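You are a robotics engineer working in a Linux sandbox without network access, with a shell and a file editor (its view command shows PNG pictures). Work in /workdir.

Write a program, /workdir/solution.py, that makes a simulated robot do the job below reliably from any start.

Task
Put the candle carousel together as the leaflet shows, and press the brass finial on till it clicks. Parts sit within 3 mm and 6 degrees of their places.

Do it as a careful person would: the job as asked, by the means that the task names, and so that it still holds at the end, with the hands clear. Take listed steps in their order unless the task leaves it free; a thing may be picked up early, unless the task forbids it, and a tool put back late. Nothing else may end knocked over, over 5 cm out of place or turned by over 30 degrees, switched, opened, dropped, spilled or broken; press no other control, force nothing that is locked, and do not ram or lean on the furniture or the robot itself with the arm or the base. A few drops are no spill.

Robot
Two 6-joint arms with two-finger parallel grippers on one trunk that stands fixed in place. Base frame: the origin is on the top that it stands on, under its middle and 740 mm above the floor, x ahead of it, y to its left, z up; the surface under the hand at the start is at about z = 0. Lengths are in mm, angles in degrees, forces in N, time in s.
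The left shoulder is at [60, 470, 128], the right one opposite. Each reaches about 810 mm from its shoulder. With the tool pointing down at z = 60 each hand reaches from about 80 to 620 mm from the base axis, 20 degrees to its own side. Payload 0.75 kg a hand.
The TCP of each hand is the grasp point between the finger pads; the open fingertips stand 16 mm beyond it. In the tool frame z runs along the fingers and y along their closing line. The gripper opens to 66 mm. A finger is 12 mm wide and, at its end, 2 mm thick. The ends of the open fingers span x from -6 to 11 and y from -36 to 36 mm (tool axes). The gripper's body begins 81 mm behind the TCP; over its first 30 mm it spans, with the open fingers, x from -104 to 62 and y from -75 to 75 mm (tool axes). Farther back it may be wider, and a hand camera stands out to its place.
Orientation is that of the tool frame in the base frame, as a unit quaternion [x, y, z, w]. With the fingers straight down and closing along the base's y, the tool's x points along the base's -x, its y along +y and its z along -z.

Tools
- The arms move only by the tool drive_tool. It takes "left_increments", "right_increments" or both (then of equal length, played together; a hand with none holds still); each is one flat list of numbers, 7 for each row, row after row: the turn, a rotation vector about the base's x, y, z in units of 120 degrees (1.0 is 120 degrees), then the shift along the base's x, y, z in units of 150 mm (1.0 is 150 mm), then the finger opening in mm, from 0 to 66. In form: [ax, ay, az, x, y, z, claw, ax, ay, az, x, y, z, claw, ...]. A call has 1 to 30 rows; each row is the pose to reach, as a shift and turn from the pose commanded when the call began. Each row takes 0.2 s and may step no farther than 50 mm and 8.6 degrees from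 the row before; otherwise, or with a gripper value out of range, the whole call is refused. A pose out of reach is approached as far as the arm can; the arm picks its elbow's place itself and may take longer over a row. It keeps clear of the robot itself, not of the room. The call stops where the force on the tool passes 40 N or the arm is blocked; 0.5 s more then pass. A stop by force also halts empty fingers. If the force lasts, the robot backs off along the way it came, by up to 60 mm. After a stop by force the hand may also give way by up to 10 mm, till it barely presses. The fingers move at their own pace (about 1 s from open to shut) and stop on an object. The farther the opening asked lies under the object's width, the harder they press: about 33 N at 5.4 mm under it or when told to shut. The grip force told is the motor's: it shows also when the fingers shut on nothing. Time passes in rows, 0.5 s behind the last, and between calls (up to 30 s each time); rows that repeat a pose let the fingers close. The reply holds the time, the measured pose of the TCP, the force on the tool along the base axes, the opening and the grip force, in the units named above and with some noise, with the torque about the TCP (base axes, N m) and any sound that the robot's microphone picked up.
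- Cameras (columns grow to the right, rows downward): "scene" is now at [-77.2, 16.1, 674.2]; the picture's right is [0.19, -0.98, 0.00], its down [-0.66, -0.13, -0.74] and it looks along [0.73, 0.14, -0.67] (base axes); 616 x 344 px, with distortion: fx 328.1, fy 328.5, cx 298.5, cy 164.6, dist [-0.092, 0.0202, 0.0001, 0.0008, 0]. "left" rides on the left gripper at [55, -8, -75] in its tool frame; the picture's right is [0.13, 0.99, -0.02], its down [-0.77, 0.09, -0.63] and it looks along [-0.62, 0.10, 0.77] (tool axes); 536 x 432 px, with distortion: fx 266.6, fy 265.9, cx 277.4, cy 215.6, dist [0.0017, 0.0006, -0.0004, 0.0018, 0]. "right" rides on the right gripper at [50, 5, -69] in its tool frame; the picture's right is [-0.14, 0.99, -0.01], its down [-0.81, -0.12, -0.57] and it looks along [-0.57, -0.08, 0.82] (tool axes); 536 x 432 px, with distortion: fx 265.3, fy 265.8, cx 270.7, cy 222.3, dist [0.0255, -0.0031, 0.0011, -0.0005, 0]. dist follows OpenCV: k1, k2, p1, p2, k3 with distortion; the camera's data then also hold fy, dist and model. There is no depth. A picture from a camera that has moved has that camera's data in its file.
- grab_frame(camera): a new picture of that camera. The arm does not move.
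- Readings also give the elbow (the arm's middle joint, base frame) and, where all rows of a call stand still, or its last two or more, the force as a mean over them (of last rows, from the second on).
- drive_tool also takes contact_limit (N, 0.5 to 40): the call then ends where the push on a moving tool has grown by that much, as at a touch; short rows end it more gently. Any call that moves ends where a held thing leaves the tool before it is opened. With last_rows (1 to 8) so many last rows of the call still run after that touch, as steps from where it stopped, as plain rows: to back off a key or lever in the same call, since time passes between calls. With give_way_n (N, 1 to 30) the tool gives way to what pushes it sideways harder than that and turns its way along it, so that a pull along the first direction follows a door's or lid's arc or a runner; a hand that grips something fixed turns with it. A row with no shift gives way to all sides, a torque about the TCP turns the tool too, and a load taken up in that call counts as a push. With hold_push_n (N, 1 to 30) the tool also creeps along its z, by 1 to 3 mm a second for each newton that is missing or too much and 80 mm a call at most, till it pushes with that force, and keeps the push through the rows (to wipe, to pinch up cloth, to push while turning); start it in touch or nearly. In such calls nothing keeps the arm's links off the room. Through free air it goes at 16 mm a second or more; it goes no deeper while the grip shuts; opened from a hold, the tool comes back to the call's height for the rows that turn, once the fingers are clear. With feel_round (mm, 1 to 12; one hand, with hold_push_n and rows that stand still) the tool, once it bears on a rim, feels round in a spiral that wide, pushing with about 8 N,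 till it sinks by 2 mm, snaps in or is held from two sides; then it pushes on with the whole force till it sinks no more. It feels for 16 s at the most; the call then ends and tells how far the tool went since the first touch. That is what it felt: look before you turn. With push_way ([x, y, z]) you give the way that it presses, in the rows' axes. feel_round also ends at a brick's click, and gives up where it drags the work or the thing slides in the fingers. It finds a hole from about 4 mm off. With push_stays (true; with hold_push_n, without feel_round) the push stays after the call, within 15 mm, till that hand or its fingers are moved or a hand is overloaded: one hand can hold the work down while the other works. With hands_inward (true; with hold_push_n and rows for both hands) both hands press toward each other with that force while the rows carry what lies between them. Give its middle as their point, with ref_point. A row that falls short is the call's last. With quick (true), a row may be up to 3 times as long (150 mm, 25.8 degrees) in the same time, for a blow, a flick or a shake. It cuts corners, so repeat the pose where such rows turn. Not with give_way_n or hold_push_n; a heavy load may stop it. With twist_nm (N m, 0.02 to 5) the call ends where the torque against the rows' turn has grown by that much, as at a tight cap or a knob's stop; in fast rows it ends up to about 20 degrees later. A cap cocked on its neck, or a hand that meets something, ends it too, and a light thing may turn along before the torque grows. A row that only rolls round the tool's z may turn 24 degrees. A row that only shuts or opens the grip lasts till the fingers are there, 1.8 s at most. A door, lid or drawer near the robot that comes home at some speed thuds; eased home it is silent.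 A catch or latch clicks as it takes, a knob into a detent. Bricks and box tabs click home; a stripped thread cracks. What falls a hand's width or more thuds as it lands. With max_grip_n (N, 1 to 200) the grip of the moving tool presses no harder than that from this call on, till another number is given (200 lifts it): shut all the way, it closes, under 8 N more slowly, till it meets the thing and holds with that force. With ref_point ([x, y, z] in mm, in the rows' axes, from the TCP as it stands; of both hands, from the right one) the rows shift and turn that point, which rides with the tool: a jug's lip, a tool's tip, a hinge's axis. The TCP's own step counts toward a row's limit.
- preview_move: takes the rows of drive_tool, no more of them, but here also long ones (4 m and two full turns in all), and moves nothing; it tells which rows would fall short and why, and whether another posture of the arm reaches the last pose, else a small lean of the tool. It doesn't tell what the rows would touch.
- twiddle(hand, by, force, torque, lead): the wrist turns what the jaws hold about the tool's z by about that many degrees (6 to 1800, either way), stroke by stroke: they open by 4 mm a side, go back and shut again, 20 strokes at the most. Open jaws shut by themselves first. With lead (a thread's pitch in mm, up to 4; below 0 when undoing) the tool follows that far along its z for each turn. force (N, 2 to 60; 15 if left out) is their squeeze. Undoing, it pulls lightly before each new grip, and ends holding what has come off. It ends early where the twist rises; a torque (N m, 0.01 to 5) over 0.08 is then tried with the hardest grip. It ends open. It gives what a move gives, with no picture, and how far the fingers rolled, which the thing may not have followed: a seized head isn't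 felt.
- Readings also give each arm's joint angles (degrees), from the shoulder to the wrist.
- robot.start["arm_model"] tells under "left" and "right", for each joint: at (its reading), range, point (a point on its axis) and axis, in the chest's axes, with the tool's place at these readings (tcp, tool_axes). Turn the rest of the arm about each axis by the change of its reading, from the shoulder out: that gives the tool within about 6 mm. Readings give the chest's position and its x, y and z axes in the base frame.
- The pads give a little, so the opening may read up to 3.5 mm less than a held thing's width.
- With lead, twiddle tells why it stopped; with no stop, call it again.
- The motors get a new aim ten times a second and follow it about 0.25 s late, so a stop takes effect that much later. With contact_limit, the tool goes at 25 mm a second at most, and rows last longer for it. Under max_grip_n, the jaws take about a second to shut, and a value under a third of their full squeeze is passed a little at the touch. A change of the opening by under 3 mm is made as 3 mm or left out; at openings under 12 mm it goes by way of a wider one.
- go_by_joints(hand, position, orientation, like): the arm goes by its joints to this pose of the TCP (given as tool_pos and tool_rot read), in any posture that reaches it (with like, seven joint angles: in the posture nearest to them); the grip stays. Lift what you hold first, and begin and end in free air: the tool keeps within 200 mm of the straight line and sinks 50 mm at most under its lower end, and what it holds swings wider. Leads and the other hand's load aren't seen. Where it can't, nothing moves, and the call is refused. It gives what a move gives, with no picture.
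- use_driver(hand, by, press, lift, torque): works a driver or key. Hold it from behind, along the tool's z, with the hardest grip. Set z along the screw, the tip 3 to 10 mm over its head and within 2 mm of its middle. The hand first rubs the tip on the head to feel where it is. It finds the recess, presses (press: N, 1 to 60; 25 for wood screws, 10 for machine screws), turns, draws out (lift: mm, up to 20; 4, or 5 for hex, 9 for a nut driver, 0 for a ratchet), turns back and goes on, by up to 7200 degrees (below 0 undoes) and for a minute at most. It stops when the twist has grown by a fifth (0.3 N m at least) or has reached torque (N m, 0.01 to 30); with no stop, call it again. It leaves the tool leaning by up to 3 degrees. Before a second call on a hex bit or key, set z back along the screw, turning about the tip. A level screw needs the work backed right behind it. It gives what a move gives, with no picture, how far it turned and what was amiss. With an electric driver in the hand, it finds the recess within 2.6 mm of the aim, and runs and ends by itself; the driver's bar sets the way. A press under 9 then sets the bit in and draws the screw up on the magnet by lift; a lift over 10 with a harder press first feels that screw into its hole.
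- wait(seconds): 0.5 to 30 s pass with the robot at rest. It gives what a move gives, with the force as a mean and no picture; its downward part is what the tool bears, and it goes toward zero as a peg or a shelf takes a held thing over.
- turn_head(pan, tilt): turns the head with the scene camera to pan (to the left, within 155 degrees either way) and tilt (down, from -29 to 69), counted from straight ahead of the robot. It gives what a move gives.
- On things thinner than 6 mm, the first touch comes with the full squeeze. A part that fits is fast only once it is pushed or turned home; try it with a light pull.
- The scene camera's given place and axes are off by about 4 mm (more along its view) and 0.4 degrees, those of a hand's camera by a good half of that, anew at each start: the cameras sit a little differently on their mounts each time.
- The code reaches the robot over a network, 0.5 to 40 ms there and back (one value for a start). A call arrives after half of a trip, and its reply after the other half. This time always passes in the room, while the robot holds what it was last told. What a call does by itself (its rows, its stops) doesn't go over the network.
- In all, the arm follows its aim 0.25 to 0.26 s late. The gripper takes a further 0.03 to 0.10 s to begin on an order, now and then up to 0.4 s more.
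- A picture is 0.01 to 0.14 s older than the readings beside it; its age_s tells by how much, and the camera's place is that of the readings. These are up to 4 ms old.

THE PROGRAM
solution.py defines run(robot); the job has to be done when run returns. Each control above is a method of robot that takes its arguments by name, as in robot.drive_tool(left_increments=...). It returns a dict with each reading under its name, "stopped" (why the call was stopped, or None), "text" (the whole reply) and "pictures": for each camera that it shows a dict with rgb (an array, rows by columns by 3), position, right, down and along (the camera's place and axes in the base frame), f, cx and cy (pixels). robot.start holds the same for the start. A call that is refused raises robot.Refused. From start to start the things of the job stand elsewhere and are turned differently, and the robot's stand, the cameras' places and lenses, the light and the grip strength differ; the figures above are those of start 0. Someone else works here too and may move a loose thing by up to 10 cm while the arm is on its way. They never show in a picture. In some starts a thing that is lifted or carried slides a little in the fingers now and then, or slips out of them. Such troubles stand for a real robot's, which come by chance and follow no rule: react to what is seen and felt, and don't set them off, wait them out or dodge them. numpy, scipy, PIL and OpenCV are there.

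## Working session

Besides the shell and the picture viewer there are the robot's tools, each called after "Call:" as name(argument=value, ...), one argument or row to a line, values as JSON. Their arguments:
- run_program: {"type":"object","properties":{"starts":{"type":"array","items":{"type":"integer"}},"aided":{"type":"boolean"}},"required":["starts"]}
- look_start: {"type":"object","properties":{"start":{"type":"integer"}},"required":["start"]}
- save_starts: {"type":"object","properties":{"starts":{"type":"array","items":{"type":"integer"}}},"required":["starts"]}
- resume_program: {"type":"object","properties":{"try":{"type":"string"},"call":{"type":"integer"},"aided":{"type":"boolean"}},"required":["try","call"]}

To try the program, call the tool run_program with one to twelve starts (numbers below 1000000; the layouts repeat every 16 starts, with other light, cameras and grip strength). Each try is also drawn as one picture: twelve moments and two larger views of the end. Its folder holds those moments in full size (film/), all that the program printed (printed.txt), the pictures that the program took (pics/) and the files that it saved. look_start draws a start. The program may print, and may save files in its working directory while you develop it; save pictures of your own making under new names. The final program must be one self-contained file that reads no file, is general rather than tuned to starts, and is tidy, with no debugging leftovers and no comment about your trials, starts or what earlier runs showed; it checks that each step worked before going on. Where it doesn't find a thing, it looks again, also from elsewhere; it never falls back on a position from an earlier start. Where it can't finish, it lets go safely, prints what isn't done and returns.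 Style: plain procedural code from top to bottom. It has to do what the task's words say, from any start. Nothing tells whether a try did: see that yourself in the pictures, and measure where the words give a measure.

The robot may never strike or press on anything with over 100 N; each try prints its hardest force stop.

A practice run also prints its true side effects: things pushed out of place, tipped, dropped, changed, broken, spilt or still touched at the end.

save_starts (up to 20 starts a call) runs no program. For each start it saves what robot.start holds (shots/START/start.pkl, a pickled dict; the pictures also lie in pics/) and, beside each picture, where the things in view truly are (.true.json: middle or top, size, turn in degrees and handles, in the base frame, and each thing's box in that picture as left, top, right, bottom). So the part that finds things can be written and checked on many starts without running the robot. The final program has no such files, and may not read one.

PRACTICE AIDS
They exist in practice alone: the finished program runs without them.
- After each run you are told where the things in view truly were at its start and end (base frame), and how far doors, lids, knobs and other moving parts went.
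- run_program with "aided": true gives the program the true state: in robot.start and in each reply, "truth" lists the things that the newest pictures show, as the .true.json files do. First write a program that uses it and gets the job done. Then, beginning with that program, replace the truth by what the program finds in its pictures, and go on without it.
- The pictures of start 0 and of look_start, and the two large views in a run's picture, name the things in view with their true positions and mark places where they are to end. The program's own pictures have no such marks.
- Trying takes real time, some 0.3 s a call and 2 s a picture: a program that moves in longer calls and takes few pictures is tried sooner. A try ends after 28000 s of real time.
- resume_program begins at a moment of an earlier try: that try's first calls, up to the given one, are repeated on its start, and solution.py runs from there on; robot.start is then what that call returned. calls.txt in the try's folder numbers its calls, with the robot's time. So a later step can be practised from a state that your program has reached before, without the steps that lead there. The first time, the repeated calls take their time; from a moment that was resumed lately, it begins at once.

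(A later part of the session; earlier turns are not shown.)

```bash
cd /workdir; cat dev/src/10_geometry* dev/src/20_shapes* dev/src/25_parts*
```

```text
"""Puts the candle carousel together in the leaflet's order and presses the finial home."""
from itertools import product
from types import SimpleNamespace as Record

import cv2
import numpy as np
from scipy.spatial import ConvexHull, cKDTree
from scipy.spatial.transform import Rotation

# ---------------------------------------------------------------- poses

X, Y, Z = np.eye(3)
DEG = np.pi / 180
norm, inverse = np.linalg.norm, np.linalg.inv


def unit(v):
    v = np.asarray(v, float)
    return v / (norm(v, axis=-1, keepdims=True) + 1e-12)


def wrap(degrees, period=360):
    return (degrees + period / 2) % period - period / 2


def heading(v):
    return np.arctan2(v[..., 1], v[..., 0]) / DEG


def angle(a, b):
    return np.arccos(np.clip((unit(a) * unit(b)).sum(-1), -1, 1)) / DEG


def shift(v):
    T = np.zeros((*np.shape(v)[:-1], 4, 4)) + np.eye(4)
    T[..., :3, 3] = v
    return T


def twist(d):
    """Poses from shifts (mm) and rotation vectors (radians)."""
    d = np.array(d, float)
    T = shift(d[..., :3])
    T[..., :3, :3] = Rotation.from_rotvec(d[..., 3:].reshape(-1, 3)).as_matrix().reshape(*d.shape[:-1], 3, 3)
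    return T


def untwist(T):
    return np.r_[T[:3, 3], Rotation.from_matrix(T[:3, :3]).as_rotvec()]


def turn(axis, degrees):
    x, y, z = axis
    K = np.array([[0, -z, y, 0], [z, 0, -x, 0], [-y, x, 0, 0], [0, 0, 0, 0]])
    a = np.asarray(degrees, float)[..., None, None] * DEG
    return np.eye(4) + np.sin(a) * K + (1 - np.cos(a)) * (K @ K)


def apply(T, points):
    """One point, or rows of points, carried by one pose or by many."""
    if np.ndim(points) == 1:
        return T[..., :3, :3] @ points + T[..., :3, 3]
    return points @ T[..., :3, :3].swapaxes(-1, -2) + T[..., None, :3, 3]


def some(rows, count):
    """So many of the rows, evenly picked."""
    return rows[np.linspace(0, len(rows) - 1, count).round().astype(int)]


def adjoint(T):
    """Carries a small twist from the frame T to the frame that T is given in."""
    x, y, z = T[:3, 3]
    A = np.zeros((6, 6))
    A[:3, :3] = A[3:, 3:] = T[:3, :3]
    A[:3, 3:] = np.array([[0, -z, y], [z, 0, -x], [-y, x, 0]]) @ T[:3, :3]
    return A


# ---------------------------------------------------------------- building blocks of shapes

OUTLINE, CREASE, INNER, HOLE = range(4)
GREEN, ORANGE, RED, WALNUT, WHITE, BRASS, WOOD, GREY = range(8)  # the most telling colour first
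COMPASS = unit([d for d in product((-1, 0, 1), repeat=3) if any(d)])


def edge_rows(point, along, first, second, outward, kind, colour):
    """Edge samples: place, tangent (as long as the sample), both faces' normals, outward way, kind, colour."""
    columns = [c.reshape(-1, 3) for c in np.broadcast_arrays(point, along, first, second, outward)]
    return np.hstack(columns + [np.tile([kind, colour], (len(columns[0]), 1))])


def line(a, b, first, second, outward, kind, colour):
    count = max(1, round(norm(b - a, axis=-1).max() / 2))
    return np.vstack([edge_rows(a + (b - a) * (i + 0.5) / count, (b - a) / count, first, second, outward, kind, colour)
                      for i in range(count)])


def spokes(count, phase=0.0):
    a = (np.arange(count) + phase) * 2 * np.pi / count
    return np.c_[np.cos(a), np.sin(a), 0 * a]


def lathe(profile, colour, at=(0, 0, 0)):
    """A turned piece from its (radius, height) profile, bottom to top. A piece is (edges, convex solids)."""
    profile = np.array([(0, profile[0][1]), *profile, (0, profile[-1][1])], float)
    steps = np.diff(profile, axis=0)
    normals = unit(np.c_[steps[:, 1], -steps[:, 0]])
    edges, solids = [], []
    for (r, z), a, b in zip(profile[1:], normals, normals[1:]):
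        bend = np.arctan2(a[0] * b[1] - a[1] * b[0], a @ b) / DEG
        if bend > 0 or bend < -50:
            out = spokes(max(24, round(r) * 3))
            first, second = out * a[0] + Z * a[1], out * b[0] + Z * b[1]
            kind = CREASE if bend > 50 else OUTLINE if bend > 0 else INNER
            edges.append(edge_rows(at + out * r + Z * z, np.cross(Z, out) * 2 * np.pi * r / len(out),
                                   first, second, unit(first + second), kind, colour))
    for (r0, z0), (r1, z1), n in zip(profile[1:], profile[2:], normals[1:]):
        if z1 > z0 + 0.3:
            out = spokes(120 if r0 > 20 else 32)
            first, second = (spokes(len(out), phase) * n[0] + Z * n[1] for phase in (-0.5, 0.5))
            edges.append(line(at + out * r0 + Z * z0, at + out * r1 + Z * z1, first, second, unit(first + second),
                              OUTLINE, colour))
            out = spokes(32 if r0 > 20 else 12)
            solids.append((at + np.vstack([out * r0 + Z * z0, out * r1 + Z * z1]), colour))
    return np.vstack(edges), solids


def loft(bottom, top, colour):
    """A convex piece between two outlines that run anticlockwise as seen from the top."""
    bottom, top = np.array(bottom, float), np.array(top, float)
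    sides = unit(np.cross(np.roll(bottom, -1, 0) - bottom, top - bottom))
    up = unit(np.cross(top, np.roll(top, -1, 0)).sum(0))
    edges = []
    for i, after in enumerate(sides):
        side = sides[i - 1]
        edges += [line(top[i - 1], top[i], up, side, unit(side + up), CREASE, colour),
                  line(bottom[i - 1], bottom[i], -up, side, unit(side - up), CREASE, colour),
                  line(bottom[i], top[i], side, after, unit(side + after), CREASE if side @ after < 0.5 else OUTLINE,
                       colour)]
    return np.vstack(edges), [(np.vstack([bottom, top]), colour)]


def prism(corners, low, high, colour, T=np.eye(4)):
    return loft(*(apply(T, np.array([(x, y, z) for x, y in corners])) for z in (low, high)), colour)


def box(xs, ys, zs, colour, T=np.eye(4)):
    return prism([(xs[0], ys[0]), (xs[1], ys[0]), (xs[1], ys[1]), (xs[0], ys[1])], *zs, colour, T)


def hole(radius, at, facing=Z):
    out = spokes(20)
    return edge_rows(at + out * radius, np.cross(Z, out) * radius * np.pi / 10, facing, facing, out, HOLE, GREY), []


def square_hole(half, T):
    corners, outward = apply(T, spokes(4, 0.5) * half * 2 ** 0.5), spokes(4) @ T[:3, :3].T
    return line(np.roll(corners, 1, 0), corners, T[:3, 2], T[:3, 2], outward, HOLE, GREY), []


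def surface(corners, normals, offsets, pitch):
    """Points all over a convex solid."""
    ticks = [np.linspace(a, b, int((b - a) / pitch) + 2) for a, b in zip(corners.min(0), corners.max(0))]
    points = np.stack(np.meshgrid(*ticks), -1).reshape(-1, 3)
    points = points[abs((points @ normals.T - offsets).max(1)) < pitch / 2]
    for _ in range(3):
        beyond = points @ normals.T - offsets
        points = points - normals[beyond.argmax(1)] * beyond.max(1)[:, None]
    return points


def shape(*pieces, pitch=3.0):
    """Joins pieces: edge samples for the cameras, bounding planes for lines of sight, a skin for clearances."""
    edges = np.vstack([piece[0] for piece in pieces])
    solids, colours = zip(*(solid for piece in pieces for solid in piece[1]))
    faces = [np.vstack([unit(np.unique(ConvexHull(s).equations[:, :3].round(5) + 0.0, axis=0)), COMPASS])
             for s in solids]
    normals = np.array([np.resize(f, (max(map(len, faces)), 3)) for f in faces])
    offsets = np.array([(s @ n.T).max(0) for s, n in zip(solids, normals)])
    centres = np.array([(s.max(0) + s.min(0)) / 2 for s in solids])
    radii = np.array([norm(s - c, axis=1).max() for s, c in zip(solids, centres)])
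    for n, offset in zip(normals, offsets):
        for a, b in ((0.2, -0.02), (-0.02, 0.2)):
            edges = edges[((edges[:, :3] + a * edges[:, 6:9] + b * edges[:, 9:12]) @ n.T - offset).max(1) > 0]
    skins = [surface(*solid, pitch) for solid in zip(solids, normals, offsets)]
    skin, paint = np.vstack(skins), np.repeat(colours, [len(s) for s in skins])
    apart = np.unique((skin * 1.3 / pitch).round(), axis=0, return_index=True)[1]
    middle = skin[apart].mean(0)
    return Record(point=edges[:, :3], along=edges[:, 3:6], first=edges[:, 6:9], second=edges[:, 9:12],
                  outward=edges[:, 12:15], kind=edges[:, 15].astype(int), colour=edges[:, 16].astype(int),
                  normals=normals, offsets=offsets, centres=centres, radii=radii, corners=np.vstack(solids),
                  skin=skin[apart], paint=paint[apart], middle=middle, radius=norm(skin - middle, axis=1).max(),
                  aspects=None)


def outside(form, points):
    """How far points lie outside a shape; below zero they are inside."""
    return (np.einsum("kpc,nc->nkp", form.normals, points) - form.offsets).max(2).min(1)


# ---------------------------------------------------------------- the things of the job, at their nominal size

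def base_shape():
    cup = [(12.9, 24), (12.9, 26.2), (9.5, 28.2), (9.5, 37.1), (10.5, 39.2)]
    return shape(lathe([(102, 0), (105, 3), (105, 11), (101.9, 11.2), (101.9, 24)], WALNUT),
                 lathe([(11.9, 24), (11.9, 26.2)], BRASS), lathe([(4, 26.2), (4, 40), (2.7, 44.1)], GREY),
                 *(lathe(cup, BRASS, at) for at in spokes(4) * 86.1),
                 *(hole(8.27, at + Z * 39.2) for at in spokes(4) * 86.1),
                 *(hole(5.38, at + Z * 24) for at in spokes(4, 0.5) * 66.55))


def spindle_shape():
    return shape(lathe([(47, 0), (47, 11.6)], WHITE), lathe([(10.8, 11.6), (10.8, 21.7), (4.8, 29.7)], WOOD),
                 lathe([(4.8, 29.7), (4.8, 124), (3.35, 124), (3.35, 150.5), (1.5, 152)], BRASS),
                 hole(4.3, X * 30.5 + Z * 11.6), hole(4.3, Z * 11.6 - X * 30.5), hole(4.2, 0 * Z, -Z))


def toadstool_shape():
    return shape(lathe([(3.45, 0), (4.05, 1), (4.05, 9.4), (9.2, 9.4), (9.2, 15), (7.3, 37)], WHITE),
                 lathe([(13.9, 37), (13.9, 40.2), (12.6, 43.7), (8.9, 49.2), (1.3, 53)], ORANGE))


def tree_shape():
    return shape(lathe([(3.3, 0), (4, 1), (4, 9.5), (8, 9.5), (8, 12.6), (4.1, 13.8), (4.1, 19.5)], WOOD),
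                 lathe([(13, 19.5), (13, 22.4), (8.2, 35.6), (10.5, 35.6), (5.2, 49.7), (7.5, 49.7), (0.7, 70)], GREEN))


def pillar_shape():
    half = [(3.7, 0), (5, 1.8), (5, 12), (8.95, 12), (8.95, 20.1), (7, 23), (8.45, 27.7), (6.6, 35.7)]
    return shape(lathe([*half, (8.7, 64.5), *((r, 129 - z) for r, z in half[::-1])], WOOD))


def candle_shape():
    return shape(lathe([(6, 0), (7.05, 1.2), (7.05, 63.1), (3.1, 70.5)], RED))


def cross_shape():
    end = [(75.7, -11), (79, -7.7), (79, 7.7), (75.7, 11)]
    return shape(*(prism(end + [(-x, -y) for x, y in end], 0, 7.7, RED, turn(Z, a)) for a in (0, 90)),
                 *(hole(radius, at + Z * z, facing) for z, facing in ((0, -Z), (7.7, Z))
                   for radius, at in zip((6.2, 5.8, 5.8, 5.8, 5.8), (0 * Z, *spokes(4) * 66.55))))


def hub_shape():
    return shape(lathe([(26.5, 0), (26.5, 15.7)], RED), hole(3.7, Z * 15.7), hole(3.7, 0 * Z, -Z),
                 *(square_hole(3.37, turn(Z, a) @ shift([17.7, 0, 15.7])) for a in range(0, 360, 60)))


def vane_shape():
    side = [(52.5, 7.7), (73.9, 23.1), (82, 24.2), (94, 23), (99.7, 15.5)]
    return shape(box((-4.3, 53.9), (-5.72, 5.72), (0, 11.55), WOOD), box((-2.84, 2.84), (-2.84, 2.84), (-14.1, 0), WOOD),
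                 prism([(x, -y) for x, y in side] + side[::-1], -1.16, 1.16, WOOD, shift(Z * 5.6) @ turn(X, 29.2)))


def finial_shape():
    return shape(lathe([(9.3, 0), (9.3, 8.3), (5.9, 15.2), (9.3, 19.4), (10.7, 25.6), (9.35, 31.2), (5.3, 35.2),
                        (1, 37.2)], BRASS), hole(4, 0 * Z, -Z))


def tray_shape(xs, ys, *fittings):
    rims = [box(span, ys, (8.3, 12), WOOD) for span in ((xs[0], xs[0] + 4), (xs[1] - 4, xs[1]))]
    rims += [box(xs, span, (8.3, 12), WOOD) for span in ((ys[0], ys[0] + 4), (ys[1] - 4, ys[1]))]
    return shape(box(xs, ys, (0, 8), WOOD), *rims, *fittings, pitch=4)


def pillar_tray_shape():
    return tray_shape((-34, 269), (-39.3, 219.5), *(box((x - 12, x + 12), (-26, 206), (8.3, 21), WOOD) for x in (0, 65)),
                      *(box((130, 250), (y - 3.8, y + 3.8), (8.3, 18), WOOD) for y in (122, 182)))


def vane_tray_shape():
    return tray_shape((-129.5, 171.5), (-91.7, 165),
                      *(box((x + a, x + b), (-83.5, 83.5), (8.3, 25.8), WOOD)
                        for x in (0, 145) for a, b in ((-10, 10), (-51.7, -44.2))),
                      *(box((x - 12, x + 12), (123, 147), (8.3, 18), WOOD) for x in (-95, -30)),
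                      *(hole(4.3, np.array([x, 135, 18])) for x in (-95, -30)))


def leaflet_shape():
    return shape(box((-189, 0), (-211, 211), (0, 2), WHITE), box((-3, 0), (-211, 211), (2, 300), WHITE, turn(Y, -30)),
                 *(prism([(-182, 2), (-4, 2), (-126, 211)], -1, 1, WHITE, shift(Y * y) @ turn(X, 90))
                   for y in (-125, 125)), pitch=10)


def fingers_shape():
    """The outline of the wide open fingers, as the hand's own camera sees it."""
    pieces, facing = [], unit([0.6, 0, -0.8])
    for side in (1, -1):
        a, b, c, d, e = corners = np.array([(-21.49, 38.58, -40), (-1.26, 32.87, 15.61), (8.61, 32.87, 15.61),
                                            (8.61, 35.1, 15.61), (14.66, 48.78, -15)]) * [1, side, 1]
        edges = [line(*ends, facing, facing, outward, CREASE, GREY)
                 for ends, outward in (((a, b), -Y * side), ((b, c), -Y * side), ((d, e), X))]
        pieces.append((np.vstack(edges), [((corners + corners.mean(0)) / 2, GREY)]))
    return shape(*pieces)


SHAPES = {"base": base_shape, "pillar tray": pillar_tray_shape, "vane tray": vane_tray_shape, "leaflet": leaflet_shape,
          "spindle": spindle_shape, "toadstool": toadstool_shape, "tree": tree_shape, "pillar": pillar_shape,
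          "candle": candle_shape, "cross": cross_shape, "hub": hub_shape, "vane": vane_shape, "finial": finial_shape,
          "fingers": fingers_shape}
FIXED_SIZE = ("leaflet", "fingers")
FURNITURE = ("base", "pillar tray", "vane tray", "leaflet")
STEPS = (("spindle", 1), ("toadstool", 1), ("tree", 1), ("pillar", 4), ("candle", 4), ("cross", 1), ("hub", 1),
         ("vane", 6), ("finial", 1))

# The ways in which things can rest on a flat top.
RESTS = {name: turn(Y, tilts) for name, tilts in (
    ("spindle", (0, 107)), ("toadstool", (0, 80, 152)), ("tree", (0, 100)), ("pillar", (0, 90)), ("candle", (0, 90)),
    ("hub", (0, 90)), ("finial", (87, 0)), *((name, (0,)) for name in ("cross", *FURNITURE)))}
RESTS["vane"] = turn(Y, (10, 0, -15, 0, 0, 0)) @ turn(X, (-29, 0, -20, 165, -133, 40))
STEADY = {name: [1] if name in ("toadstool", "tree", "pillar") else [0, 1] if name in ("candle", "finial") else [0]
          for name in RESTS}  # the ones in which a part may be laid down

# Where each part belongs: what carries it, its poses there, and how far it slides in.
FIGURE_HOLES = ("spindle", shift([(30.5, 0, 2.2), (-30.5, 0, 2.2)]), 9.4)
HOMES = {"spindle": ("base", shift([Z * 26.2]), 17.9), "toadstool": FIGURE_HOLES, "tree": FIGURE_HOLES,
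         "pillar": ("base", shift(spokes(4, 0.5) * 66.55 + Z * 12), 12),
         "candle": ("base", shift(spokes(4) * 86.1 + Z * 26.2), 13),
         "cross": ("base", shift([Z * 129]) @ turn(Z, 45), 49.2), "hub": ("spindle", shift([Z * 124]), 28),
         "vane": ("hub", turn(Z, range(0, 360, 60)) @ shift([17.7, 0, 15.7]), 14.1),
         "finial": ("spindle", shift([Z * 140]), 12)}
FIGURE_BLOCKS = ("vane tray", shift([(-95, 135, 8.6), (-30, 135, 8.6)]), 9.4)
RACKS = {"toadstool": FIGURE_BLOCKS, "tree": FIGURE_BLOCKS,
         "pillar": ("pillar tray", shift([(0, 60 * k, 9) for k in range(4)]), 12),
         "candle": ("pillar tray", shift([(65, 60 * k, 8) for k in range(4)]), 13),
         "vane": ("vane tray", shift([(x, 62 * k, 26) for x in (0, 145) for k in (-1, 0, 1)]) @ turn(Z, 180), 14.1)}
```

```bash
cd /workdir; cat dev/src/30_* dev/src/40_* 
```

```text
# ---------------------------------------------------------------- the arms' kinematics

SHOULDERS = {"left": np.array([60.0, 470, 128]), "right": np.array([60.0, -470, 128])}
UPPER_ARM, FOREARM, HAND = np.array([59.55, 0, 300]), 300.0, 199.8
JOINTS = ((0 * Z, Z), (0 * Z, Y), (UPPER_ARM, Y), (FOREARM * Z, Z), (0 * Z, Y), (HAND * Z, Z))
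LOWEST, HIGHEST = np.array([-110, -70, 27, -163, -93, -163]), np.array([110, 61, 160, 163, 115, 163])


def frames(arm, joints):
    """The frames behind the six joints; the last one is the tool's. Takes any number of postures."""
    joints = np.asarray(joints, float)
    T, chain = shift(SHOULDERS[arm.name]), []
    for j, (reach, axis) in enumerate(JOINTS):
        T = T @ shift(reach) @ turn(axis, joints[..., j])
        chain.append(T)
    return np.stack(chain, -3)


def solve(arm, tool, bend=1):
    """Joint angles for tool poses, with the wrist bent to the given side; NaN where out of reach."""
    R = tool[..., :3, :3]
    x, y, z = np.moveaxis(tool[..., :3, 3] - R[..., 2] * HAND - SHOULDERS[arm.name], -1, 0)
    upper, crank = norm(UPPER_ARM), np.arctan2(UPPER_ARM[0], UPPER_ARM[2])
    cosine = (x * x + y * y + z * z - upper ** 2 - FOREARM ** 2) / (2 * upper * FOREARM)
    elbow = np.arccos(np.where(abs(cosine) <= 1, cosine, np.nan))
    lean = np.arctan2(np.hypot(x, y), z) - np.arctan2(FOREARM * np.sin(elbow), upper + FOREARM * cosine)
    joints = np.stack([np.arctan2(y, x), lean - crank, elbow + crank, 0 * x, 0 * x, 0 * x], -1) / DEG
    M = frames(arm, joints)[..., 2, :3, :3].swapaxes(-1, -2) @ R
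    joints[..., 3] = np.arctan2(bend * M[..., 1, 2], bend * M[..., 0, 2]) / DEG
    joints[..., 4] = bend * np.arccos(np.clip(M[..., 2, 2], -1, 1)) / DEG
    joints[..., 5] = np.arctan2(bend * M[..., 2, 1], -bend * M[..., 2, 0]) / DEG
    return joints


def tool_at(arm, joints):
    """Where the tool truly is in the room at these postures."""
    return arm.parent.pose @ frames(arm, joints)[..., -1, :, :] @ arm.hand.pose


def joints_for(arm, tools, bend):
    """The postures that truly bring the tool to these poses in the room."""
    return solve(arm, inverse(arm.parent.pose) @ tools @ inverse(arm.hand.pose), bend)


def levers(arm, joints, point):
    """How a point on the hand shifts and turns with each joint, per radian."""
    chain = frames(arm, joints)
    axes = np.einsum("...jab,jb->...ja", chain[..., :3, :3], [axis for _, axis in JOINTS])
    return np.concatenate([np.cross(axes, point[..., None, :] - chain[..., :3, 3]), axes], -1).swapaxes(-1, -2)


def leeway(joints):
    """How far postures are from the joints' ends and from a straight wrist, in degrees."""
    room = np.minimum(np.minimum(joints - LOWEST, HIGHEST - joints).min(-1), abs(joints[..., 4]) - 12)
    return np.nan_to_num(room, nan=-99)


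def pointing(course, tilt, roll=0):
    """Tool orientation: tilted from straight down toward the course, then rolled about the fingers."""
    return turn(Z, course) @ turn(Y, 180 - tilt) @ turn(Z, roll)


# ---------------------------------------------------------------- the arms' bulk, as balls (x, y, z, radius)

def balls(radius, xs, ys, zs):
    """Balls whose middles fill the given spans."""
    ticks = [np.linspace(a, b, int(np.ceil((b - a) / radius)) + 1) for a, b in (xs, ys, zs)]
    return np.array([(*middle, radius) for middle in product(*ticks)])


def finger_balls():
    """One finger, with its pad's tip at y = 0."""
    layers = []
    for z in (14.3, 12, 9, 5.5, 1, -4, -10, -17, -25, -35, -46, -62):
        low, high, inner, outer = (np.interp(-z, (-15.6, 15, 30, 46, 60), side) for side in (
            (-2, -13.5, -19.5, -26, -21), (9.5, 17, 22, 32, 24), (0, 3.1, 4.6, 6, 6), (2, 17, 24, 28, 28)))
        r = (outer - inner) / 2
        layers.append(balls(r * 1.1, (low + r, high - r), (inner + r * 1.1,) * 2, (z, z)))
    return np.vstack(layers)


FINGER = finger_balls()
GRIPPER = np.vstack([balls(13, (-9, 12), (-66, 66), (-89, -89)), balls(12.5, (30, 51), (0, 0), (-84, -84)),
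                     balls(20, (-45, -2), (0, 0), (-117, -117)), balls(25, (-94, -72), (-4, 4), (-122, -116)),
                     balls(36, (0, 0), (0, 0), (-170, -150))])
LINKS = ((1, balls(45, (10, 10), (0, 0), (60, 290))), (2, balls(42, (0, 0), (0, 0), (0, 300))))


def hand_balls(gap):
    """The gripper with its fingers and its cameras, in the tool's frame."""
    finger = FINGER + [0, gap / 2, 0, 0]
    return np.vstack([finger, finger * [1, -1, 1, 1], GRIPPER])


def carried(T, bulk):
    middles = apply(T, bulk[..., :3])
    return np.concatenate([middles, np.broadcast_to(bulk[..., 3:], (*middles.shape[:-1], 1))], -1)


def arm_balls(arm, joints, hand):
    """The whole arm in the room, for any number of postures, with the given balls at its tool."""
    chain = arm.parent.pose @ frames(arm, joints)
    return np.concatenate([carried(chain[..., j, :, :], bulk) for j, bulk in ((5, hand), *LINKS)], -2)


# ---------------------------------------------------------------- where everything is
# One Kalman filter holds the kit's size and six errors for each thing: the parts, the table, the arms' joints,
# the cameras and the places from which the last pictures were taken. A thing's pose is given in its parent's frame.

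SLOTS, KEPT_VIEWS = 52, 16
HEAD = np.array([-77.0, 0, 674])


def new_thing(world, name, parent=None, pose=np.eye(4), mm=0.0, degrees=0.0):
    first = 1 + 6 * len(world.things)
    thing = Record(name=name, slot=slice(first, first + 6), shape=world.shapes.get(name), known=False,
                   seat=None, setbacks=0, misses=0)
    world.things.append(thing)
    put(world, thing, parent, pose, mm, degrees)
    return thing


def errors(mm, degrees):
    return np.r_[np.ones(3) * mm, np.ones(3) * degrees * DEG]


def put(world, thing, parent, pose, mm=0.0, degrees=0.0):
    """Forgets what was known of a thing's pose and starts anew."""
    thing.parent, thing.pose = parent, pose
    world.spread[thing.slot] = world.spread[:, thing.slot] = 0
    world.spread[thing.slot, thing.slot] = np.diag(errors(mm, degrees) ** 2)


def place_of(thing):
    return thing.pose if thing.parent is None else place_of(thing.parent) @ thing.pose


def middle_of(thing):
    return apply(place_of(thing), thing.shape.middle)


def posture(arm):
    return arm.reading + arm.offsets


def leverage(world, thing):
    """How each error in the filter moves a thing in the room."""
    J = np.zeros((6, len(world.spread)))
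    while thing is not None:
        if thing.name in SHOULDERS:
            J[:, thing.slot] = levers(thing, posture(thing), 0 * Z)
        else:
            J[:, thing.slot] = adjoint(place_of(thing))
        thing = thing.parent
    return J


def attach(world, thing, parent):
    """Lets a thing ride with another parent from where it is."""
    T = place_of(thing)
    F = adjoint(inverse(T)) @ (leverage(world, thing) - leverage(world, parent))
    world.spread[thing.slot] = F @ world.spread
    world.spread[:, thing.slot] = world.spread @ F.T
    thing.parent, thing.pose = parent, T if parent is None else inverse(place_of(parent)) @ T


def loosen(world, thing, mm, degrees, pivot=None):
    """Allows that a thing has shifted and turned (room's axes), about its middle or the given point."""
    A = adjoint(inverse(place_of(thing)) @ shift(middle_of(thing) if pivot is None else pivot))
    world.spread[thing.slot, thing.slot] += A * errors(mm, degrees) ** 2 @ A.T


def correct(world, change):
    """Takes the estimated errors out of the size and the poses."""
    world.size *= 1 + change[0]
    for name, form in world.shapes.items():
        if name not in FIXED_SIZE:
            for field in ("point", "offsets", "centres", "radii", "corners", "skin", "middle", "radius"):
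                setattr(form, field, getattr(form, field) * (1 + change[0]))
    for thing, step in zip(world.things, twist(change[1:].reshape(-1, 6))):
        if thing.name in SHOULDERS:
            thing.offsets = thing.offsets + change[thing.slot] / DEG
            thing.pose = frames(thing, posture(thing))[-1]
        else:
            thing.pose = thing.pose @ step


def tool_reading(reply, name):
    return twist([*reply[name + "_tool_pos"], *Rotation.from_quat(reply[name + "_tool_rot"]).as_rotvec()])


def camera_reading(picture):
    axes = np.array([picture["right"], picture["down"], picture["along"]]).T
    return twist([*picture["position"], *Rotation.from_matrix(axes).as_rotvec()])


def take_readings(world, reply):
    """Follows the arms. A hand's small error of its own fades and comes anew as the arm travels."""
    world.reply = reply
    for arm in world.arms:
        joints = np.delete(reply[arm.name + "_joint angles"], 2) * arm.signs
        finer = solve(arm, tool_reading(reply, arm.name), 1 if joints[4] > 0 else -1)
        if abs(finer - joints).max() < 1:
            joints = finer
        kept, slot = np.exp(-norm(joints - arm.reading) / 60), arm.hand.slot
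        arm.reading, arm.gap = joints, reply[arm.name + "_finger_gap"]
        arm.pose = frames(arm, posture(arm))[-1]
        arm.hand.pose = twist(untwist(arm.hand.pose) * kept)
        world.spread[slot] *= kept
        world.spread[:, slot] *= kept
        world.spread[slot, slot] += np.diag(errors(0.3, 0.1) ** 2) * (1 - kept ** 2)


def new_world(robot, seed):
    world = Record(robot=robot, shapes={name: make() for name, make in SHAPES.items()}, size=1.0, things=[], arms=[],
                   spread=np.zeros((1 + 6 * SLOTS,) * 2), views=[], table_edges=[], clicks=0,
                   random=np.random.default_rng(seed))
    world.spread[0, 0] = 0.045 ** 2
    world.table = new_thing(world, "table", mm=(0, 0, 8), degrees=(0.05, 0.05, 0))
    world.head = new_thing(world, "head", None, shift(HEAD), 4, 0.4)
    reply = robot.wait(seconds=0.5)
    for name, signs in (("left", (-1, 1, 1, -1, 1, -1)), ("right", (1,) * 6)):
        foot = new_thing(world, "foot", mm=(5, 3, 2.5), degrees=(0.3, 0.3, 0))
        arm = new_thing(world, name, foot, mm=np.array([0.8, 0.35, 0.35]) * DEG, degrees=2.3)
        arm.signs, arm.reading, arm.offsets, arm.load = np.array(signs), np.zeros(6), np.zeros(6), None
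        arm.lags, arm.claw = np.zeros((2, 6)), 66.0
        arm.hand = new_thing(world, "hand", arm)
        arm.lens = Record(picture=robot.grab_frame(camera=name)["pictures"][name])
        mount = inverse(tool_reading(reply, name)) @ camera_reading(arm.lens.picture)
        arm.camera = new_thing(world, "camera", arm.hand, mount, 2.5, 0.3)
        arm.fingers = new_thing(world, "fingers", arm.hand)
        world.arms.append(arm)
    world.parts = [new_thing(world, name, world.table) for name, count in STEPS for _ in range(count)]
    world.bodies = [new_thing(world, name, world.table) for name in FURNITURE] + world.parts
    take_readings(world, reply)
    for arm in world.arms:
        arm.aim = arm.reading
    return world


def forget(world, body):
    """Marks a thing as lost; its last known place is kept as a hint for the search."""
    attach(world, body, world.table)
    body.known, body.seat = False, None


def named(world, name):
    return [body for body in world.bodies if body.name == name]


def seats(world, name, table):
    """The places for a kind of part, from HOMES or RACKS, at the kit's size."""
    if name not in table:
        return []
    carrier, poses, depth = table[name]
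    return [Record(carrier=body, pose=shift(pose[:3, 3] * (world.size - 1)) @ pose, depth=depth * world.size)
            for body in named(world, carrier) if body.known for pose in poses]
```

```bash
cd /workdir; cat dev/src/50_* dev/src/60_* 
```

```text
# ---------------------------------------------------------------- fitting shapes to the edges in pictures

OPPONENT = np.array([[1 / 3, 1 / 3, 1 / 3], [0.8, -0.8, 0], [0.45, 0.45, -0.9]], np.float32)


def blur(image, sigma):
    return cv2.GaussianBlur(image, (0, 0), sigma)


def read_at(image, pixels, how=cv2.INTER_LINEAR):
    return cv2.remap(image, pixels.astype(np.float32), None, how)


def new_view(world, picture, arm):
    """Keeps a picture, with the place it was taken from as a thing in the filter."""
    view = world.views.pop(0) if len(world.views) == KEPT_VIEWS else new_thing(world, "view")
    world.views.append(view)
    if arm is None:
        put(world, view, world.head, shift(-HEAD) @ camera_reading(picture), 1, 0.1)
    else:
        put(world, view, arm.camera, np.eye(4), 0.1, 0.03)
    attach(world, view, world.table)
    view.picture, view.arm, view.colours = picture, arm, {}
    view.robot = carried(inverse(place_of(view)), np.vstack([arm_balls(a, posture(a), hand_balls(a.gap)) for a in world.arms]))
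    rgb = np.asarray(picture["rgb"], np.float32) / 255
    view.light = blur(rgb ** 2.2, 0.6) @ OPPONENT.T
    tone = blur(rgb, 0.8) @ OPPONENT.T
    dx, dy = (cv2.Sobel(tone, -1, *way, scale=1 / 8) / (tone[..., :1] + 0.1) for way in ((1, 0), (0, 1)))
    xx, yy, xy = ((a * b).sum(2) for a, b in ((dx, dx), (dy, dy), (dx, dy)))
    view.grain = {0: np.dstack([xx - yy, 2 * xy]) / (xx + yy + 0.02 ** 2)[..., None]}
    return view


def grain(view, sigma):
    """How clearly an edge passes near each pixel, with its normal as a doubled angle."""
    if sigma not in view.grain:
        view.grain[sigma] = blur(view.grain[0], sigma) * np.float32(np.hypot(1, sigma / 2))
    return view.grain[sigma]


def doubled(tangents):
    x, y = np.moveaxis(unit(tangents), -1, 0)
    return np.stack([y * y - x * x, -2 * x * y], -1)


def project(view, points):
    """Pixels of points that are given in the camera's frame."""
    lens, depth = view.picture, np.maximum(points[..., 2], 1e-3)
    k1, k2, p1, p2 = map(float, lens["dist"][:4])
    x, y = np.clip(points[..., 0] / depth, -1.8, 1.8), np.clip(points[..., 1] / depth, -1.4, 1.4)
    r = x * x + y * y
    gain = 1 + r * (k1 + k2 * r) + 2 * (p1 * y + p2 * x)
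    return np.stack([lens["f"] * (x * gain + p2 * r) + lens["cx"], lens["fy"] * (y * gain + p1 * r) + lens["cy"]], -1)


def in_picture(view, pixels):
    return ((pixels > 5) & (pixels < np.array(view.picture["rgb"].shape[1::-1]) - 6)).all(-1)


def hidden(form, eye, points, margin=0.0):
    """Which of the points a shape hides from the eye; all in the shape's frame."""
    rays, centres = points - eye, form.centres - eye
    along, reach = unit(rays) @ centres.T, form.radii + abs(margin)
    i, j = np.nonzero(((centres ** 2).sum(1) - along ** 2 < reach ** 2) & (along - reach < norm(rays, axis=1)[:, None]))
    closing = np.einsum("kpc,kc->kp", form.normals[j], rays[i])
    share = (form.offsets + margin - form.normals @ eye)[j] / np.where(abs(closing) < 1e-9, 1e-9, closing)
    through = np.where(closing < 0, share, 0).max(1, initial=0) < np.where(closing >= 0, share, 1).min(1, initial=1)
    return np.bincount(i[through], minlength=len(points)) > 0


def behind_balls(bulk, points):
    """Which of the points lie behind the balls, as seen from the origin."""
    along = np.clip(unit(points) @ bulk[:, :3].T, 15, norm(points, axis=1)[:, None])
    return (norm(along[..., None] * unit(points)[:, None] - bulk[:, :3], axis=2) < bulk[:, 3] + 0.7).any(1)


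def behind_things(world, eye, points, but=()):
    """Which of the points in the room are hidden by known things."""
    lost = np.zeros(len(points), bool)
    for body in world.bodies:
        if body.known and not any(body is other for other in but):
            back = inverse(place_of(body))
            lost |= hidden(body.shape, apply(back, eye), apply(back, points), 0.7)
    return lost


def outline(form, eye):
    """The edge samples that face the eye or form the silhouette, and which samples do the latter."""
    sight = unit(eye - form.point)
    a, b = (sight * form.first).sum(1), (sight * form.second).sum(1)
    rim = ((a > 0) != (b > 0)) & (form.kind <= CREASE)
    return np.nonzero(rim | ((np.minimum(a, b) > 0.1) & (form.kind > OUTLINE)))[0], rim


def showing(world, view, thing, most=400):
    """The thing's edge samples that should show in a view, about three pixels apart."""
    form, T, camera = thing.shape, place_of(thing), place_of(view)
    M = inverse(camera) @ T
    eye = inverse(M)[:3, 3]
    picks = outline(form, eye)[0]
    pixels = project(view, apply(M, form.point[picks]))
    lengths = norm(project(view, apply(M, form.point[picks] + form.along[picks])) - pixels, axis=1)
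    steps = np.minimum(lengths / 3, 1) * in_picture(view, pixels)
    picks = picks[np.diff(np.floor(np.cumsum(steps * min(1, most / (steps.sum() + 1))) + 1e-6), prepend=0) > 0]
    points = form.point[picks] + 0.15 * (form.first[picks] + form.second[picks])
    if thing.name == "fingers":
        return picks
    return picks[~(hidden(form, eye, points) | behind_balls(view.robot, apply(M, points))
                   | behind_things(world, camera[:3, 3], apply(T, points), [thing]))]


def imaged(view, form, M, picks):
    """Pixels and tangents of edge samples, and how the pixels follow a shift, a turn and growth of the shape."""
    points = form.point[picks]
    pixels = project(view, apply(M, points))
    D = np.stack([project(view, apply(M, points + way * 0.01)) - pixels for way in np.eye(3)], -1) * 100
    J = np.concatenate([D, np.cross(points[:, None], D), D @ points[..., None]], 2)
    return pixels, (D @ form.along[picks, :, None])[..., 0], J


def match_edges(view, form, M, picks, reach):
    """For each sample: how far off the picture's edge lies, how clear it is, and what moves the sample toward it."""
    pixels, tangents, J = imaged(view, form, M, picks)
    along = unit(tangents)
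    across = along[:, ::-1] * [1, -1]
    across *= np.sign(np.einsum("ni,nij,nj->n", across, J[..., :3], form.outward[picks]) + 1e-9)[:, None]
    ticks = np.arange(-reach - 1, reach + 1.01, 0.5)
    spots = pixels[:, None] + across[:, None] * ticks[:, None]
    profile = sum(read_at(view.light, spots + along[:, None] * k, cv2.INTER_CUBIC) for k in (-1.2, 0, 1.2))
    slope = profile[:, 2:] - profile[:, :-2]
    step = norm(slope, axis=2) * np.where((form.kind[picks, None] == HOLE) & (slope[..., 0] < 0), 0.4, 1)
    clarity = np.maximum(0, (read_at(grain(view, 0), spots[:, 2:-2]) * doubled(along)[:, None]).sum(2))
    clarity *= (step[:, 1:-1] >= step[:, :-2]) & (step[:, 1:-1] > step[:, 2:])
    best, rows = (clarity * np.exp(-0.75 * (ticks[2:-2] / reach) ** 2)).argmax(1), np.arange(len(picks))
    a, b, c = (step[rows, best + k] for k in range(3))
    off = ticks[best + 2] + 0.25 * np.clip((a - c) / np.minimum(a - 2 * b + c, -1e-6), -1, 1)
    return off, clarity[rows, best], np.c_[np.einsum("ni,nij->nj", across, J), np.ones(len(picks))]


def nudged(M, d):
    return M @ twist(d[:6]) @ np.diag([1 + d[6]] * 3 + [1])


def rough_fit(world, form, sights, root):
    """Searches the whole range of doubt for the errors that lay the shape on edges."""
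    flows = []
    for sight, rows in zip(sights, root):
        picks = some(sight.picks, min(150, len(sight.picks)))
        pixels, tangents, J = imaged(sight.view, form, sight.M, picks)
        flows.append((sight.view, pixels, doubled(tangents), J @ rows[:7]))
    flow = np.vstack([f[3].reshape(-1, root.shape[2]) for f in flows])
    power, ways = np.linalg.eigh(flow.T @ flow * 2 / len(flow))
    swing, ways = np.sqrt(power[power > 0.1]), ways[:, power > 0.1]
    if swing.max(initial=0) < 1.5:
        return []
    tries = np.vstack([0 * swing, world.random.normal(size=(int(min(4000, 150 * swing.max())), len(swing)))])
    for sigma in (s for s in (6, 6, 3, 3, 3, 1.5, 1.5, 1.5) if s <= max(1.5, swing.max() / 2)):
        errs = tries @ ways.T
        score = sum((read_at(grain(view, sigma), pixels + (J @ errs.T).transpose(2, 0, 1)) * normals).sum((1, 2))
                    for view, pixels, normals, J in flows) * 2 / len(flow) - 0.004 * (errs ** 2).sum(1)
        best = tries[np.argsort(-score)[:20]]
        scatter = world.random.normal(size=(400, len(swing))) * np.minimum(0.5, 0.5 * sigma / swing)
        tries = np.vstack([best, np.repeat(best, 20, 0) + scatter])
    return [ways @ best[0]]


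def fine_fit(form, sights, root, z):
    """Draws the shape onto the nearest edges, from the given errors on."""
    for reach in (4, 3, 2, 2):
        found = [match_edges(s.view, form, nudged(s.M, rows @ z), s.picks, reach) for s, rows in zip(sights, root)]
        J = np.vstack([f[2] @ rows for f, rows in zip(found, root)])
        wanted, clarity = np.hstack([f[0] for f in found]) + J @ z, np.hstack([f[1] for f in found])
        for _ in range(4):
            weight = 2 * clarity / (1 + ((wanted - J @ z) * 4 / reach) ** 2)
            firmness = J.T @ (J * weight[:, None]) + np.eye(len(z))
            z = np.linalg.solve(firmness, J.T @ (weight * wanted))
    hits = clarity * (abs(wanted - J @ z) < 0.9)
    return Record(quality=hits.mean(), count=len(hits), errors=z, firmness=firmness)


def fit(world, thing, views):
    """Lays a thing's shape on the edges in the views. Tells how well it fits; changes nothing."""
    form, T = thing.shape, place_of(thing)
    sights = [Record(view=view, picks=showing(world, view, thing), M=inverse(place_of(view)) @ T) for view in views]
    sights = [sight for sight in sights if len(sight.picks) >= 8]
    if not sights:
        return Record(quality=0.0, count=0)
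    H = np.zeros((len(sights), 8, len(world.spread)))
    H[:, :6] = [adjoint(inverse(T)) @ (leverage(world, thing) - leverage(world, sight.view)) for sight in sights]
    H[:, 6, 0] = thing.name not in FIXED_SIZE
    H = H.reshape(-1, len(world.spread))
    misfit = [*errors(0.8, 0.3), 0.02, 0.3] if thing.name in FURNITURE[1:] else [*errors(0.12, 0.1), 0.003, 0.2]
    S = H @ world.spread @ H.T + np.diag(np.tile(misfit, len(sights)) ** 2)
    root = np.linalg.cholesky(S)
    parts = root.reshape(len(sights), 8, -1)
    starts = [np.zeros(len(S))] + rough_fit(world, form, sights, parts)
    best = max((fine_fit(form, sights, parts, z) for z in starts), key=lambda f: f.quality - 0.002 * f.errors @ f.errors)
    best.gain = np.linalg.solve(root, H @ world.spread).T
    return best


def adopt(world, fitted):
    """Takes a fit into the filter."""
    world.spread -= fitted.gain @ (np.eye(len(fitted.errors)) - inverse(fitted.firmness)) @ fitted.gain.T
    world.spread = (world.spread + world.spread.T) / 2
    correct(world, fitted.gain @ fitted.errors)


# ---------------------------------------------------------------- searching pictures for things

# For each colour: log(red / green), log(green / blue) and log(brightness), then how far each of them varies.
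PALETTE = np.array([(-0.5, 0.29, 4.7, 0.22, 0.2, 0.5), (0.65, 0.6, 5.3, 0.2, 0.28, 0.4), (0.95, 0.13, 4.95, 0.35, 0.25, 0.5),
                    (0.27, 0.18, 4.45, 0.15, 0.16, 0.4), (0.04, 0.1, 5.45, 0.1, 0.12, 0.45),
                    (0.3, 0.8, 4.7, 0.16, 0.27, 0.6), (0.24, 0.4, 5.15, 0.13, 0.17, 0.5), (0, 0, 5, 0.2, 0.2, 0.6)],
                   np.float32)
BENCH = np.array([[150, -640], [820, 640]])
ASPECTS = unit([d for d in product(range(-2, 3), repeat=3) if max(map(abs, d)) == 2] + np.array([0.03, 0.02, 0.01]))


def likeness(view, colour):
    """How well each pixel matches a colour."""
    if colour not in view.colours:
        red, green, blue = np.log(blur(np.asarray(view.picture["rgb"], np.float32), 1) + 8).transpose(2, 0, 1)
        tint = np.dstack([red - green, green - blue, np.maximum(red, green)])
        view.colours[colour] = np.exp(-0.5 * (((tint - PALETTE[colour, :3]) / PALETTE[colour, 3:]) ** 2).sum(2))
    return view.colours[colour]


def aspects(form):
    """For each side from which a shape may be seen: some edge samples and some points of its surface."""
    if form.aspects is None:
        edges, spots, skin = [], [], some(np.arange(len(form.skin)), 150)
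        for eye in form.middle + ASPECTS * (250 + 2 * form.radius):
            picks, rim = outline(form, eye)
            weight = np.cumsum(norm(form.along[picks], axis=1) * (1 + rim[picks]))
            picks = picks[np.searchsorted(weight, np.linspace(0, weight[-1], 100, endpoint=False))]
            lifted = form.point[picks] + 0.15 * (form.first[picks] + form.second[picks])
            edges.append(some(picks[~hidden(form, eye, lifted)], 40))
            spots.append(some(skin[~hidden(form, eye, form.skin[skin], -0.3)], 16))
        form.aspects = np.array(edges), np.array(spots)
    return form.aspects


def find_table_edges(world, view):
    """The table's far edge and its two ends, as frames whose x axis points off the table."""
    M, middle = inverse(place_of(view)) @ place_of(world.table), middle_of(named(world, "base")[0]) * [1, 1, 0]
    for side, span in ((0, (-520, 520)), (90, (-150, 300)), (-90, (-300, 150))):
        lines = (shift(middle) @ turn(Z, side + np.arange(-8, 8, 0.4))[:, None]
                 @ shift(np.outer(np.arange(*((380, 800) if side else (150, 450)), 3), X))).reshape(-1, 4, 4)
        score = 0
        for x in (-8, 8):
            pixels = project(view, apply(M @ lines, X * x + np.outer(np.linspace(*span, 50), Y)))
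            score += (read_at(grain(view, 1.5), pixels) * doubled(np.gradient(pixels, axis=1))).sum((1, 2))
        world.table_edges.append(lines[score.argmax()])


def room_on_table(world, points):
    """How far points are from the table's edges."""
    return np.min([points[..., 0] - BENCH[0, 0]] + [-apply(inverse(edge), points)[..., 0] for edge in world.table_edges], 0)


def clear_of(view, bulk):
    """A mask of the pixels that the balls leave uncovered."""
    mask, bulk = np.ones(view.picture["rgb"].shape[:2], np.float32), bulk[bulk[:, 2] > bulk[:, 3] + 8]
    for pixel, radius in zip(project(view, bulk[:, :3]).round(), view.picture["f"] * bulk[:, 3] / bulk[:, 2]):
        cv2.circle(mask, (int(pixel[0]), int(pixel[1])), int(radius + 0.7), 0, -1)
    return mask


def unexplained(world, view):
    """What is left of a view without the robot, the known parts and the known edges."""
    back = inverse(place_of(view))
    free = clear_of(view, np.vstack([view.robot] + [carried(back @ place_of(part), np.insert(part.shape.skin, 3, 1.7, 1))
                                                    for part in world.parts if part.known]))
    novel = cv2.erode(free, np.ones((3, 3)))
    for body in world.bodies:
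        if body.known and body.name in FURNITURE:
            pixels, tangents, _ = imaged(view, body.shape, back @ place_of(body), showing(world, view, body, 2000))
            ends = (pixels[:, None] + unit(tangents)[:, None] * [[-2], [2]]) * 16
            cv2.polylines(novel, list(ends.round().astype(np.int32)), False, 0.2, 3, cv2.LINE_8, 4)
    for edge in world.table_edges:
        band = apply(back @ place_of(world.table) @ edge @ shift(np.outer(range(-700, 700, 50), Y)),
                     np.array([(-14, 0, 0), (14, 0, 0), (14, 50, 0), (-14, 50, 0)]))
        for piece in band[band[..., 2].min(1) > 40]:
            cv2.fillConvexPoly(novel, project(view, piece).round().astype(np.int32), 0)
    return Record(view=view, back=back, open=clear_of(view, view.robot), free=free, grain={0: grain(view, 0) * novel[..., None]})


def resemblance(form, poses, leftovers, sigma):
    """How much the views look as if the shape stood at each of the poses."""
    edges, spots = aspects(form)
    total, weights = np.zeros(len(poses)), np.zeros(len(poses))
    for left in leftovers:
        M = left.back @ poses
        middles = apply(M, form.middle)
        seen = np.nonzero(in_picture(left.view, project(left.view, middles)))[0]
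        if len(seen):
            M, middles = M[seen], middles[seen]
            side = (np.einsum("ni,nij->nj", middles, M[:, :3, :3]) @ ASPECTS.T).argmin(1)
            pixels, onward, inside = (project(left.view, apply(M, points).astype(np.float32)) for points in (
                form.point[edges][side], (form.point + form.along)[edges][side], form.skin[spots][side]))
            edged = (read_at(grain(left, sigma), pixels) * doubled(onward - pixels)).sum(2)
            edged = np.tanh(2 * edged).reshape(len(seen), 8, -1).mean(2)
            painted = sum(read_at(likeness(left.view, colour), inside) * (form.paint[spots][side] == colour)
                          for colour in set(form.paint))
            painted = (painted * read_at(left.free, inside)).mean(1)
            weight = np.minimum(1, form.radius * 12 / norm(middles, axis=1))
            total[seen] += weight * (edged.mean(1) - 0.3 * edged.std(1) + 0.1) * (painted + 0.05)
            weights[seen] += weight * read_at(left.open, inside).mean(1) ** 2
    return total / (weights + 0.5)


def relief(world):
    """The height of the trays and the base over the table, on a 4 mm grid."""
    heights = np.zeros(np.ptp(BENCH, axis=0)[::-1] // 4 + 1, np.float32)
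    for body in world.bodies:
        if body.known and body.name in ("base", "pillar tray", "vane tray"):
            points = apply(inverse(place_of(world.table)) @ place_of(body), body.shape.skin)
            cells = (np.clip(points[:, :2], *BENCH) - BENCH[0]) // 4
            np.maximum.at(heights, tuple(cells.T[::-1].astype(int)), points[:, 2])
    return heights


def guesses(world, name, leftovers):
    """Poses worth a closer look: in the part's seats, and at rest wherever there is something of its colour."""
    form, random, table = world.shapes[name], world.random, place_of(world.table)
    turns = RESTS[name] @ shift(-form.skin[form.paint == form.paint.min()].mean(0))
    lying = random.integers(len(turns), size=(300, 300))
    spots, heights = random.uniform(*BENCH, (300, 300, 2)), relief(world) * (name not in FURNITURE)
    levels = read_at(heights, (spots - BENCH[0]) / 4) - apply(turns, form.corners)[..., 2].min(1)[lying]
    total, weights = 0, 0.5
    for left in leftovers:
        pixels = project(left.view, apply(left.back @ table, np.dstack([spots, levels])).astype(np.float32))
        busy = 0.05 + blur(norm(left.grain[0], axis=2), 4) if name not in FURNITURE else 1
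        total += read_at(blur(likeness(left.view, form.paint.min()) * left.free, 2) * busy, pixels)
        weights += read_at(left.free, pixels)
    odds = (total / weights).astype(float).ravel() ** 3 + 1e-12
    odds *= spots[..., 1].ravel() * {"vane tray": 1, "pillar tray": -1}.get(name, 0) >= 0
    odds *= room_on_table(world, np.dstack([spots, levels])).ravel() > 0
    picks = random.choice(len(odds), 8000, p=odds / odds.sum())
    yaws = random.uniform(-1, 1, len(picks)) * (45 if name in FURNITURE else 180)
    leans = random.normal(size=(len(picks), 6)) * errors(0, 30) * random.random((len(picks), 1)) ** 2
    poses = (shift(np.insert(spots.reshape(-1, 2)[picks], 2, 0, 1)) @ turn(Z, yaws)
             @ twist(leans * (name not in FURNITURE)) @ turns[lying.ravel()[picks]])
    points = apply(poses, np.vstack([some(form.corners, 60), some(form.skin, 20)]))
    poses[:, 2, 3] += (read_at(heights, (points[..., :2] - BENCH[0]) / 4 - 0.5) - points[..., 2]).max(1)
    seated = [place_of(seat.carrier) @ seat.pose @ turn(Z, range(0, 360, 6))
              for seat in seats(world, name, RACKS) + seats(world, name, HOMES)]
    return np.vstack([table @ poses, *seated])


def best_guesses(world, name, views, count):
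    """The most promising poses for a kind of thing, each improved by trial and error, the best first."""
    form = world.shapes[name]
    leftovers = [unexplained(world, view) for view in views]
    poses = guesses(world, name, leftovers)
    scores, middles, kept = resemblance(form, poses, leftovers, 3), apply(poses, form.middle), []
    for _ in range(count):
        kept.append(scores.argmax())
        scores[norm(middles - middles[kept[-1]], axis=1) < form.radius / 2] *= 0.85
        scores[kept[-1]] = -1
    poses = poses[kept] @ shift(form.middle)
    free = np.array([2, 2, 0, 0, 0, 0.7] if name in FURNITURE else [0.8, 0.8, 0.4, 1.2, 1.2, 1.5])
    for sigma, step in ((3, 12), (3, 8), (3, 6), (3, 4), (1.5, 4), (1.5, 2), (1.5, 2), (1.5, 1), (0, 1), (0, 0.5)):
        moves = world.random.normal(size=(30, count, 6)) * free * errors(step, step) * np.linspace(0, 1.3, 30)[:, None, None]
        tries = shift(poses[:, :3, 3]) @ twist(moves) @ shift(-poses[:, :3, 3]) @ poses
        scores = resemblance(form, tries.reshape(-1, 4, 4) @ shift(-form.middle), leftovers, sigma).reshape(30, count)
        poses, scores = tries[scores.argmax(0), np.arange(count)], scores.max(0)
    order = np.argsort(-scores)
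    return poses[order] @ shift(-form.middle), scores[order]


def overlaps(world, thing):
    """Whether a part would sit inside something else."""
    points = apply(place_of(thing), some(thing.shape.skin, 60))
    depths = [outside(other.shape, apply(inverse(place_of(other)), points)) + (3 if other.name in FURNITURE else -1)
              for other in world.bodies if other.known and other is not thing
              and norm(middle_of(other) - middle_of(thing)) < other.shape.radius + thing.shape.radius]
    return thing.name not in FURNITURE and any(np.mean(depth < 0) > 0.25 for depth in depths)


def try_at(world, thing, pose, views):
    """Fits a thing of unknown place near a pose, in the views that show most of it."""
    put(world, thing, world.table, inverse(place_of(world.table)) @ pose)
    loosen(world, thing, *(((12, 12, 0), (0, 0, 2)) if thing.name in FURNITURE else (3, 6)))
    if overlaps(world, thing):
        return Record(quality=0.0, count=0)
    return fit(world, thing, sorted(views, key=lambda view: -len(showing(world, view, thing)))[:4])


def find(world, name, views, least):
    """Searches the views for the things of that name whose places aren't known; they must fit at least so well."""
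    missing = [body for body in named(world, name) if not body.known]
    if missing:
        poses, scores = best_guesses(world, name, views, 16 + 3 * len(missing))
        poses = poses[scores > max(0.08, scores[0] / 2)]
        fits = [try_at(world, missing[0], pose, views) for pose in poses]
        merits = np.array([f.quality * f.count / (f.count + 10) + (min(score, 0.3) - 0.25) / 2 for f, score in zip(fits, scores)])
        for i in np.argsort(-merits):
            if missing and merits[i] > least:
                fitted = try_at(world, missing[0], poses[i], views)
                if fitted.quality > 0.9 * fits[i].quality:
                    note("find", name, middle_of(missing[0]).round(), scores[i], fitted.quality, fitted.count, merits[i])  # DEV
                    adopt(world, fitted)
                    if not overlaps(world, missing[0]):
                        missing.pop(0).known = True
    return not missing
```

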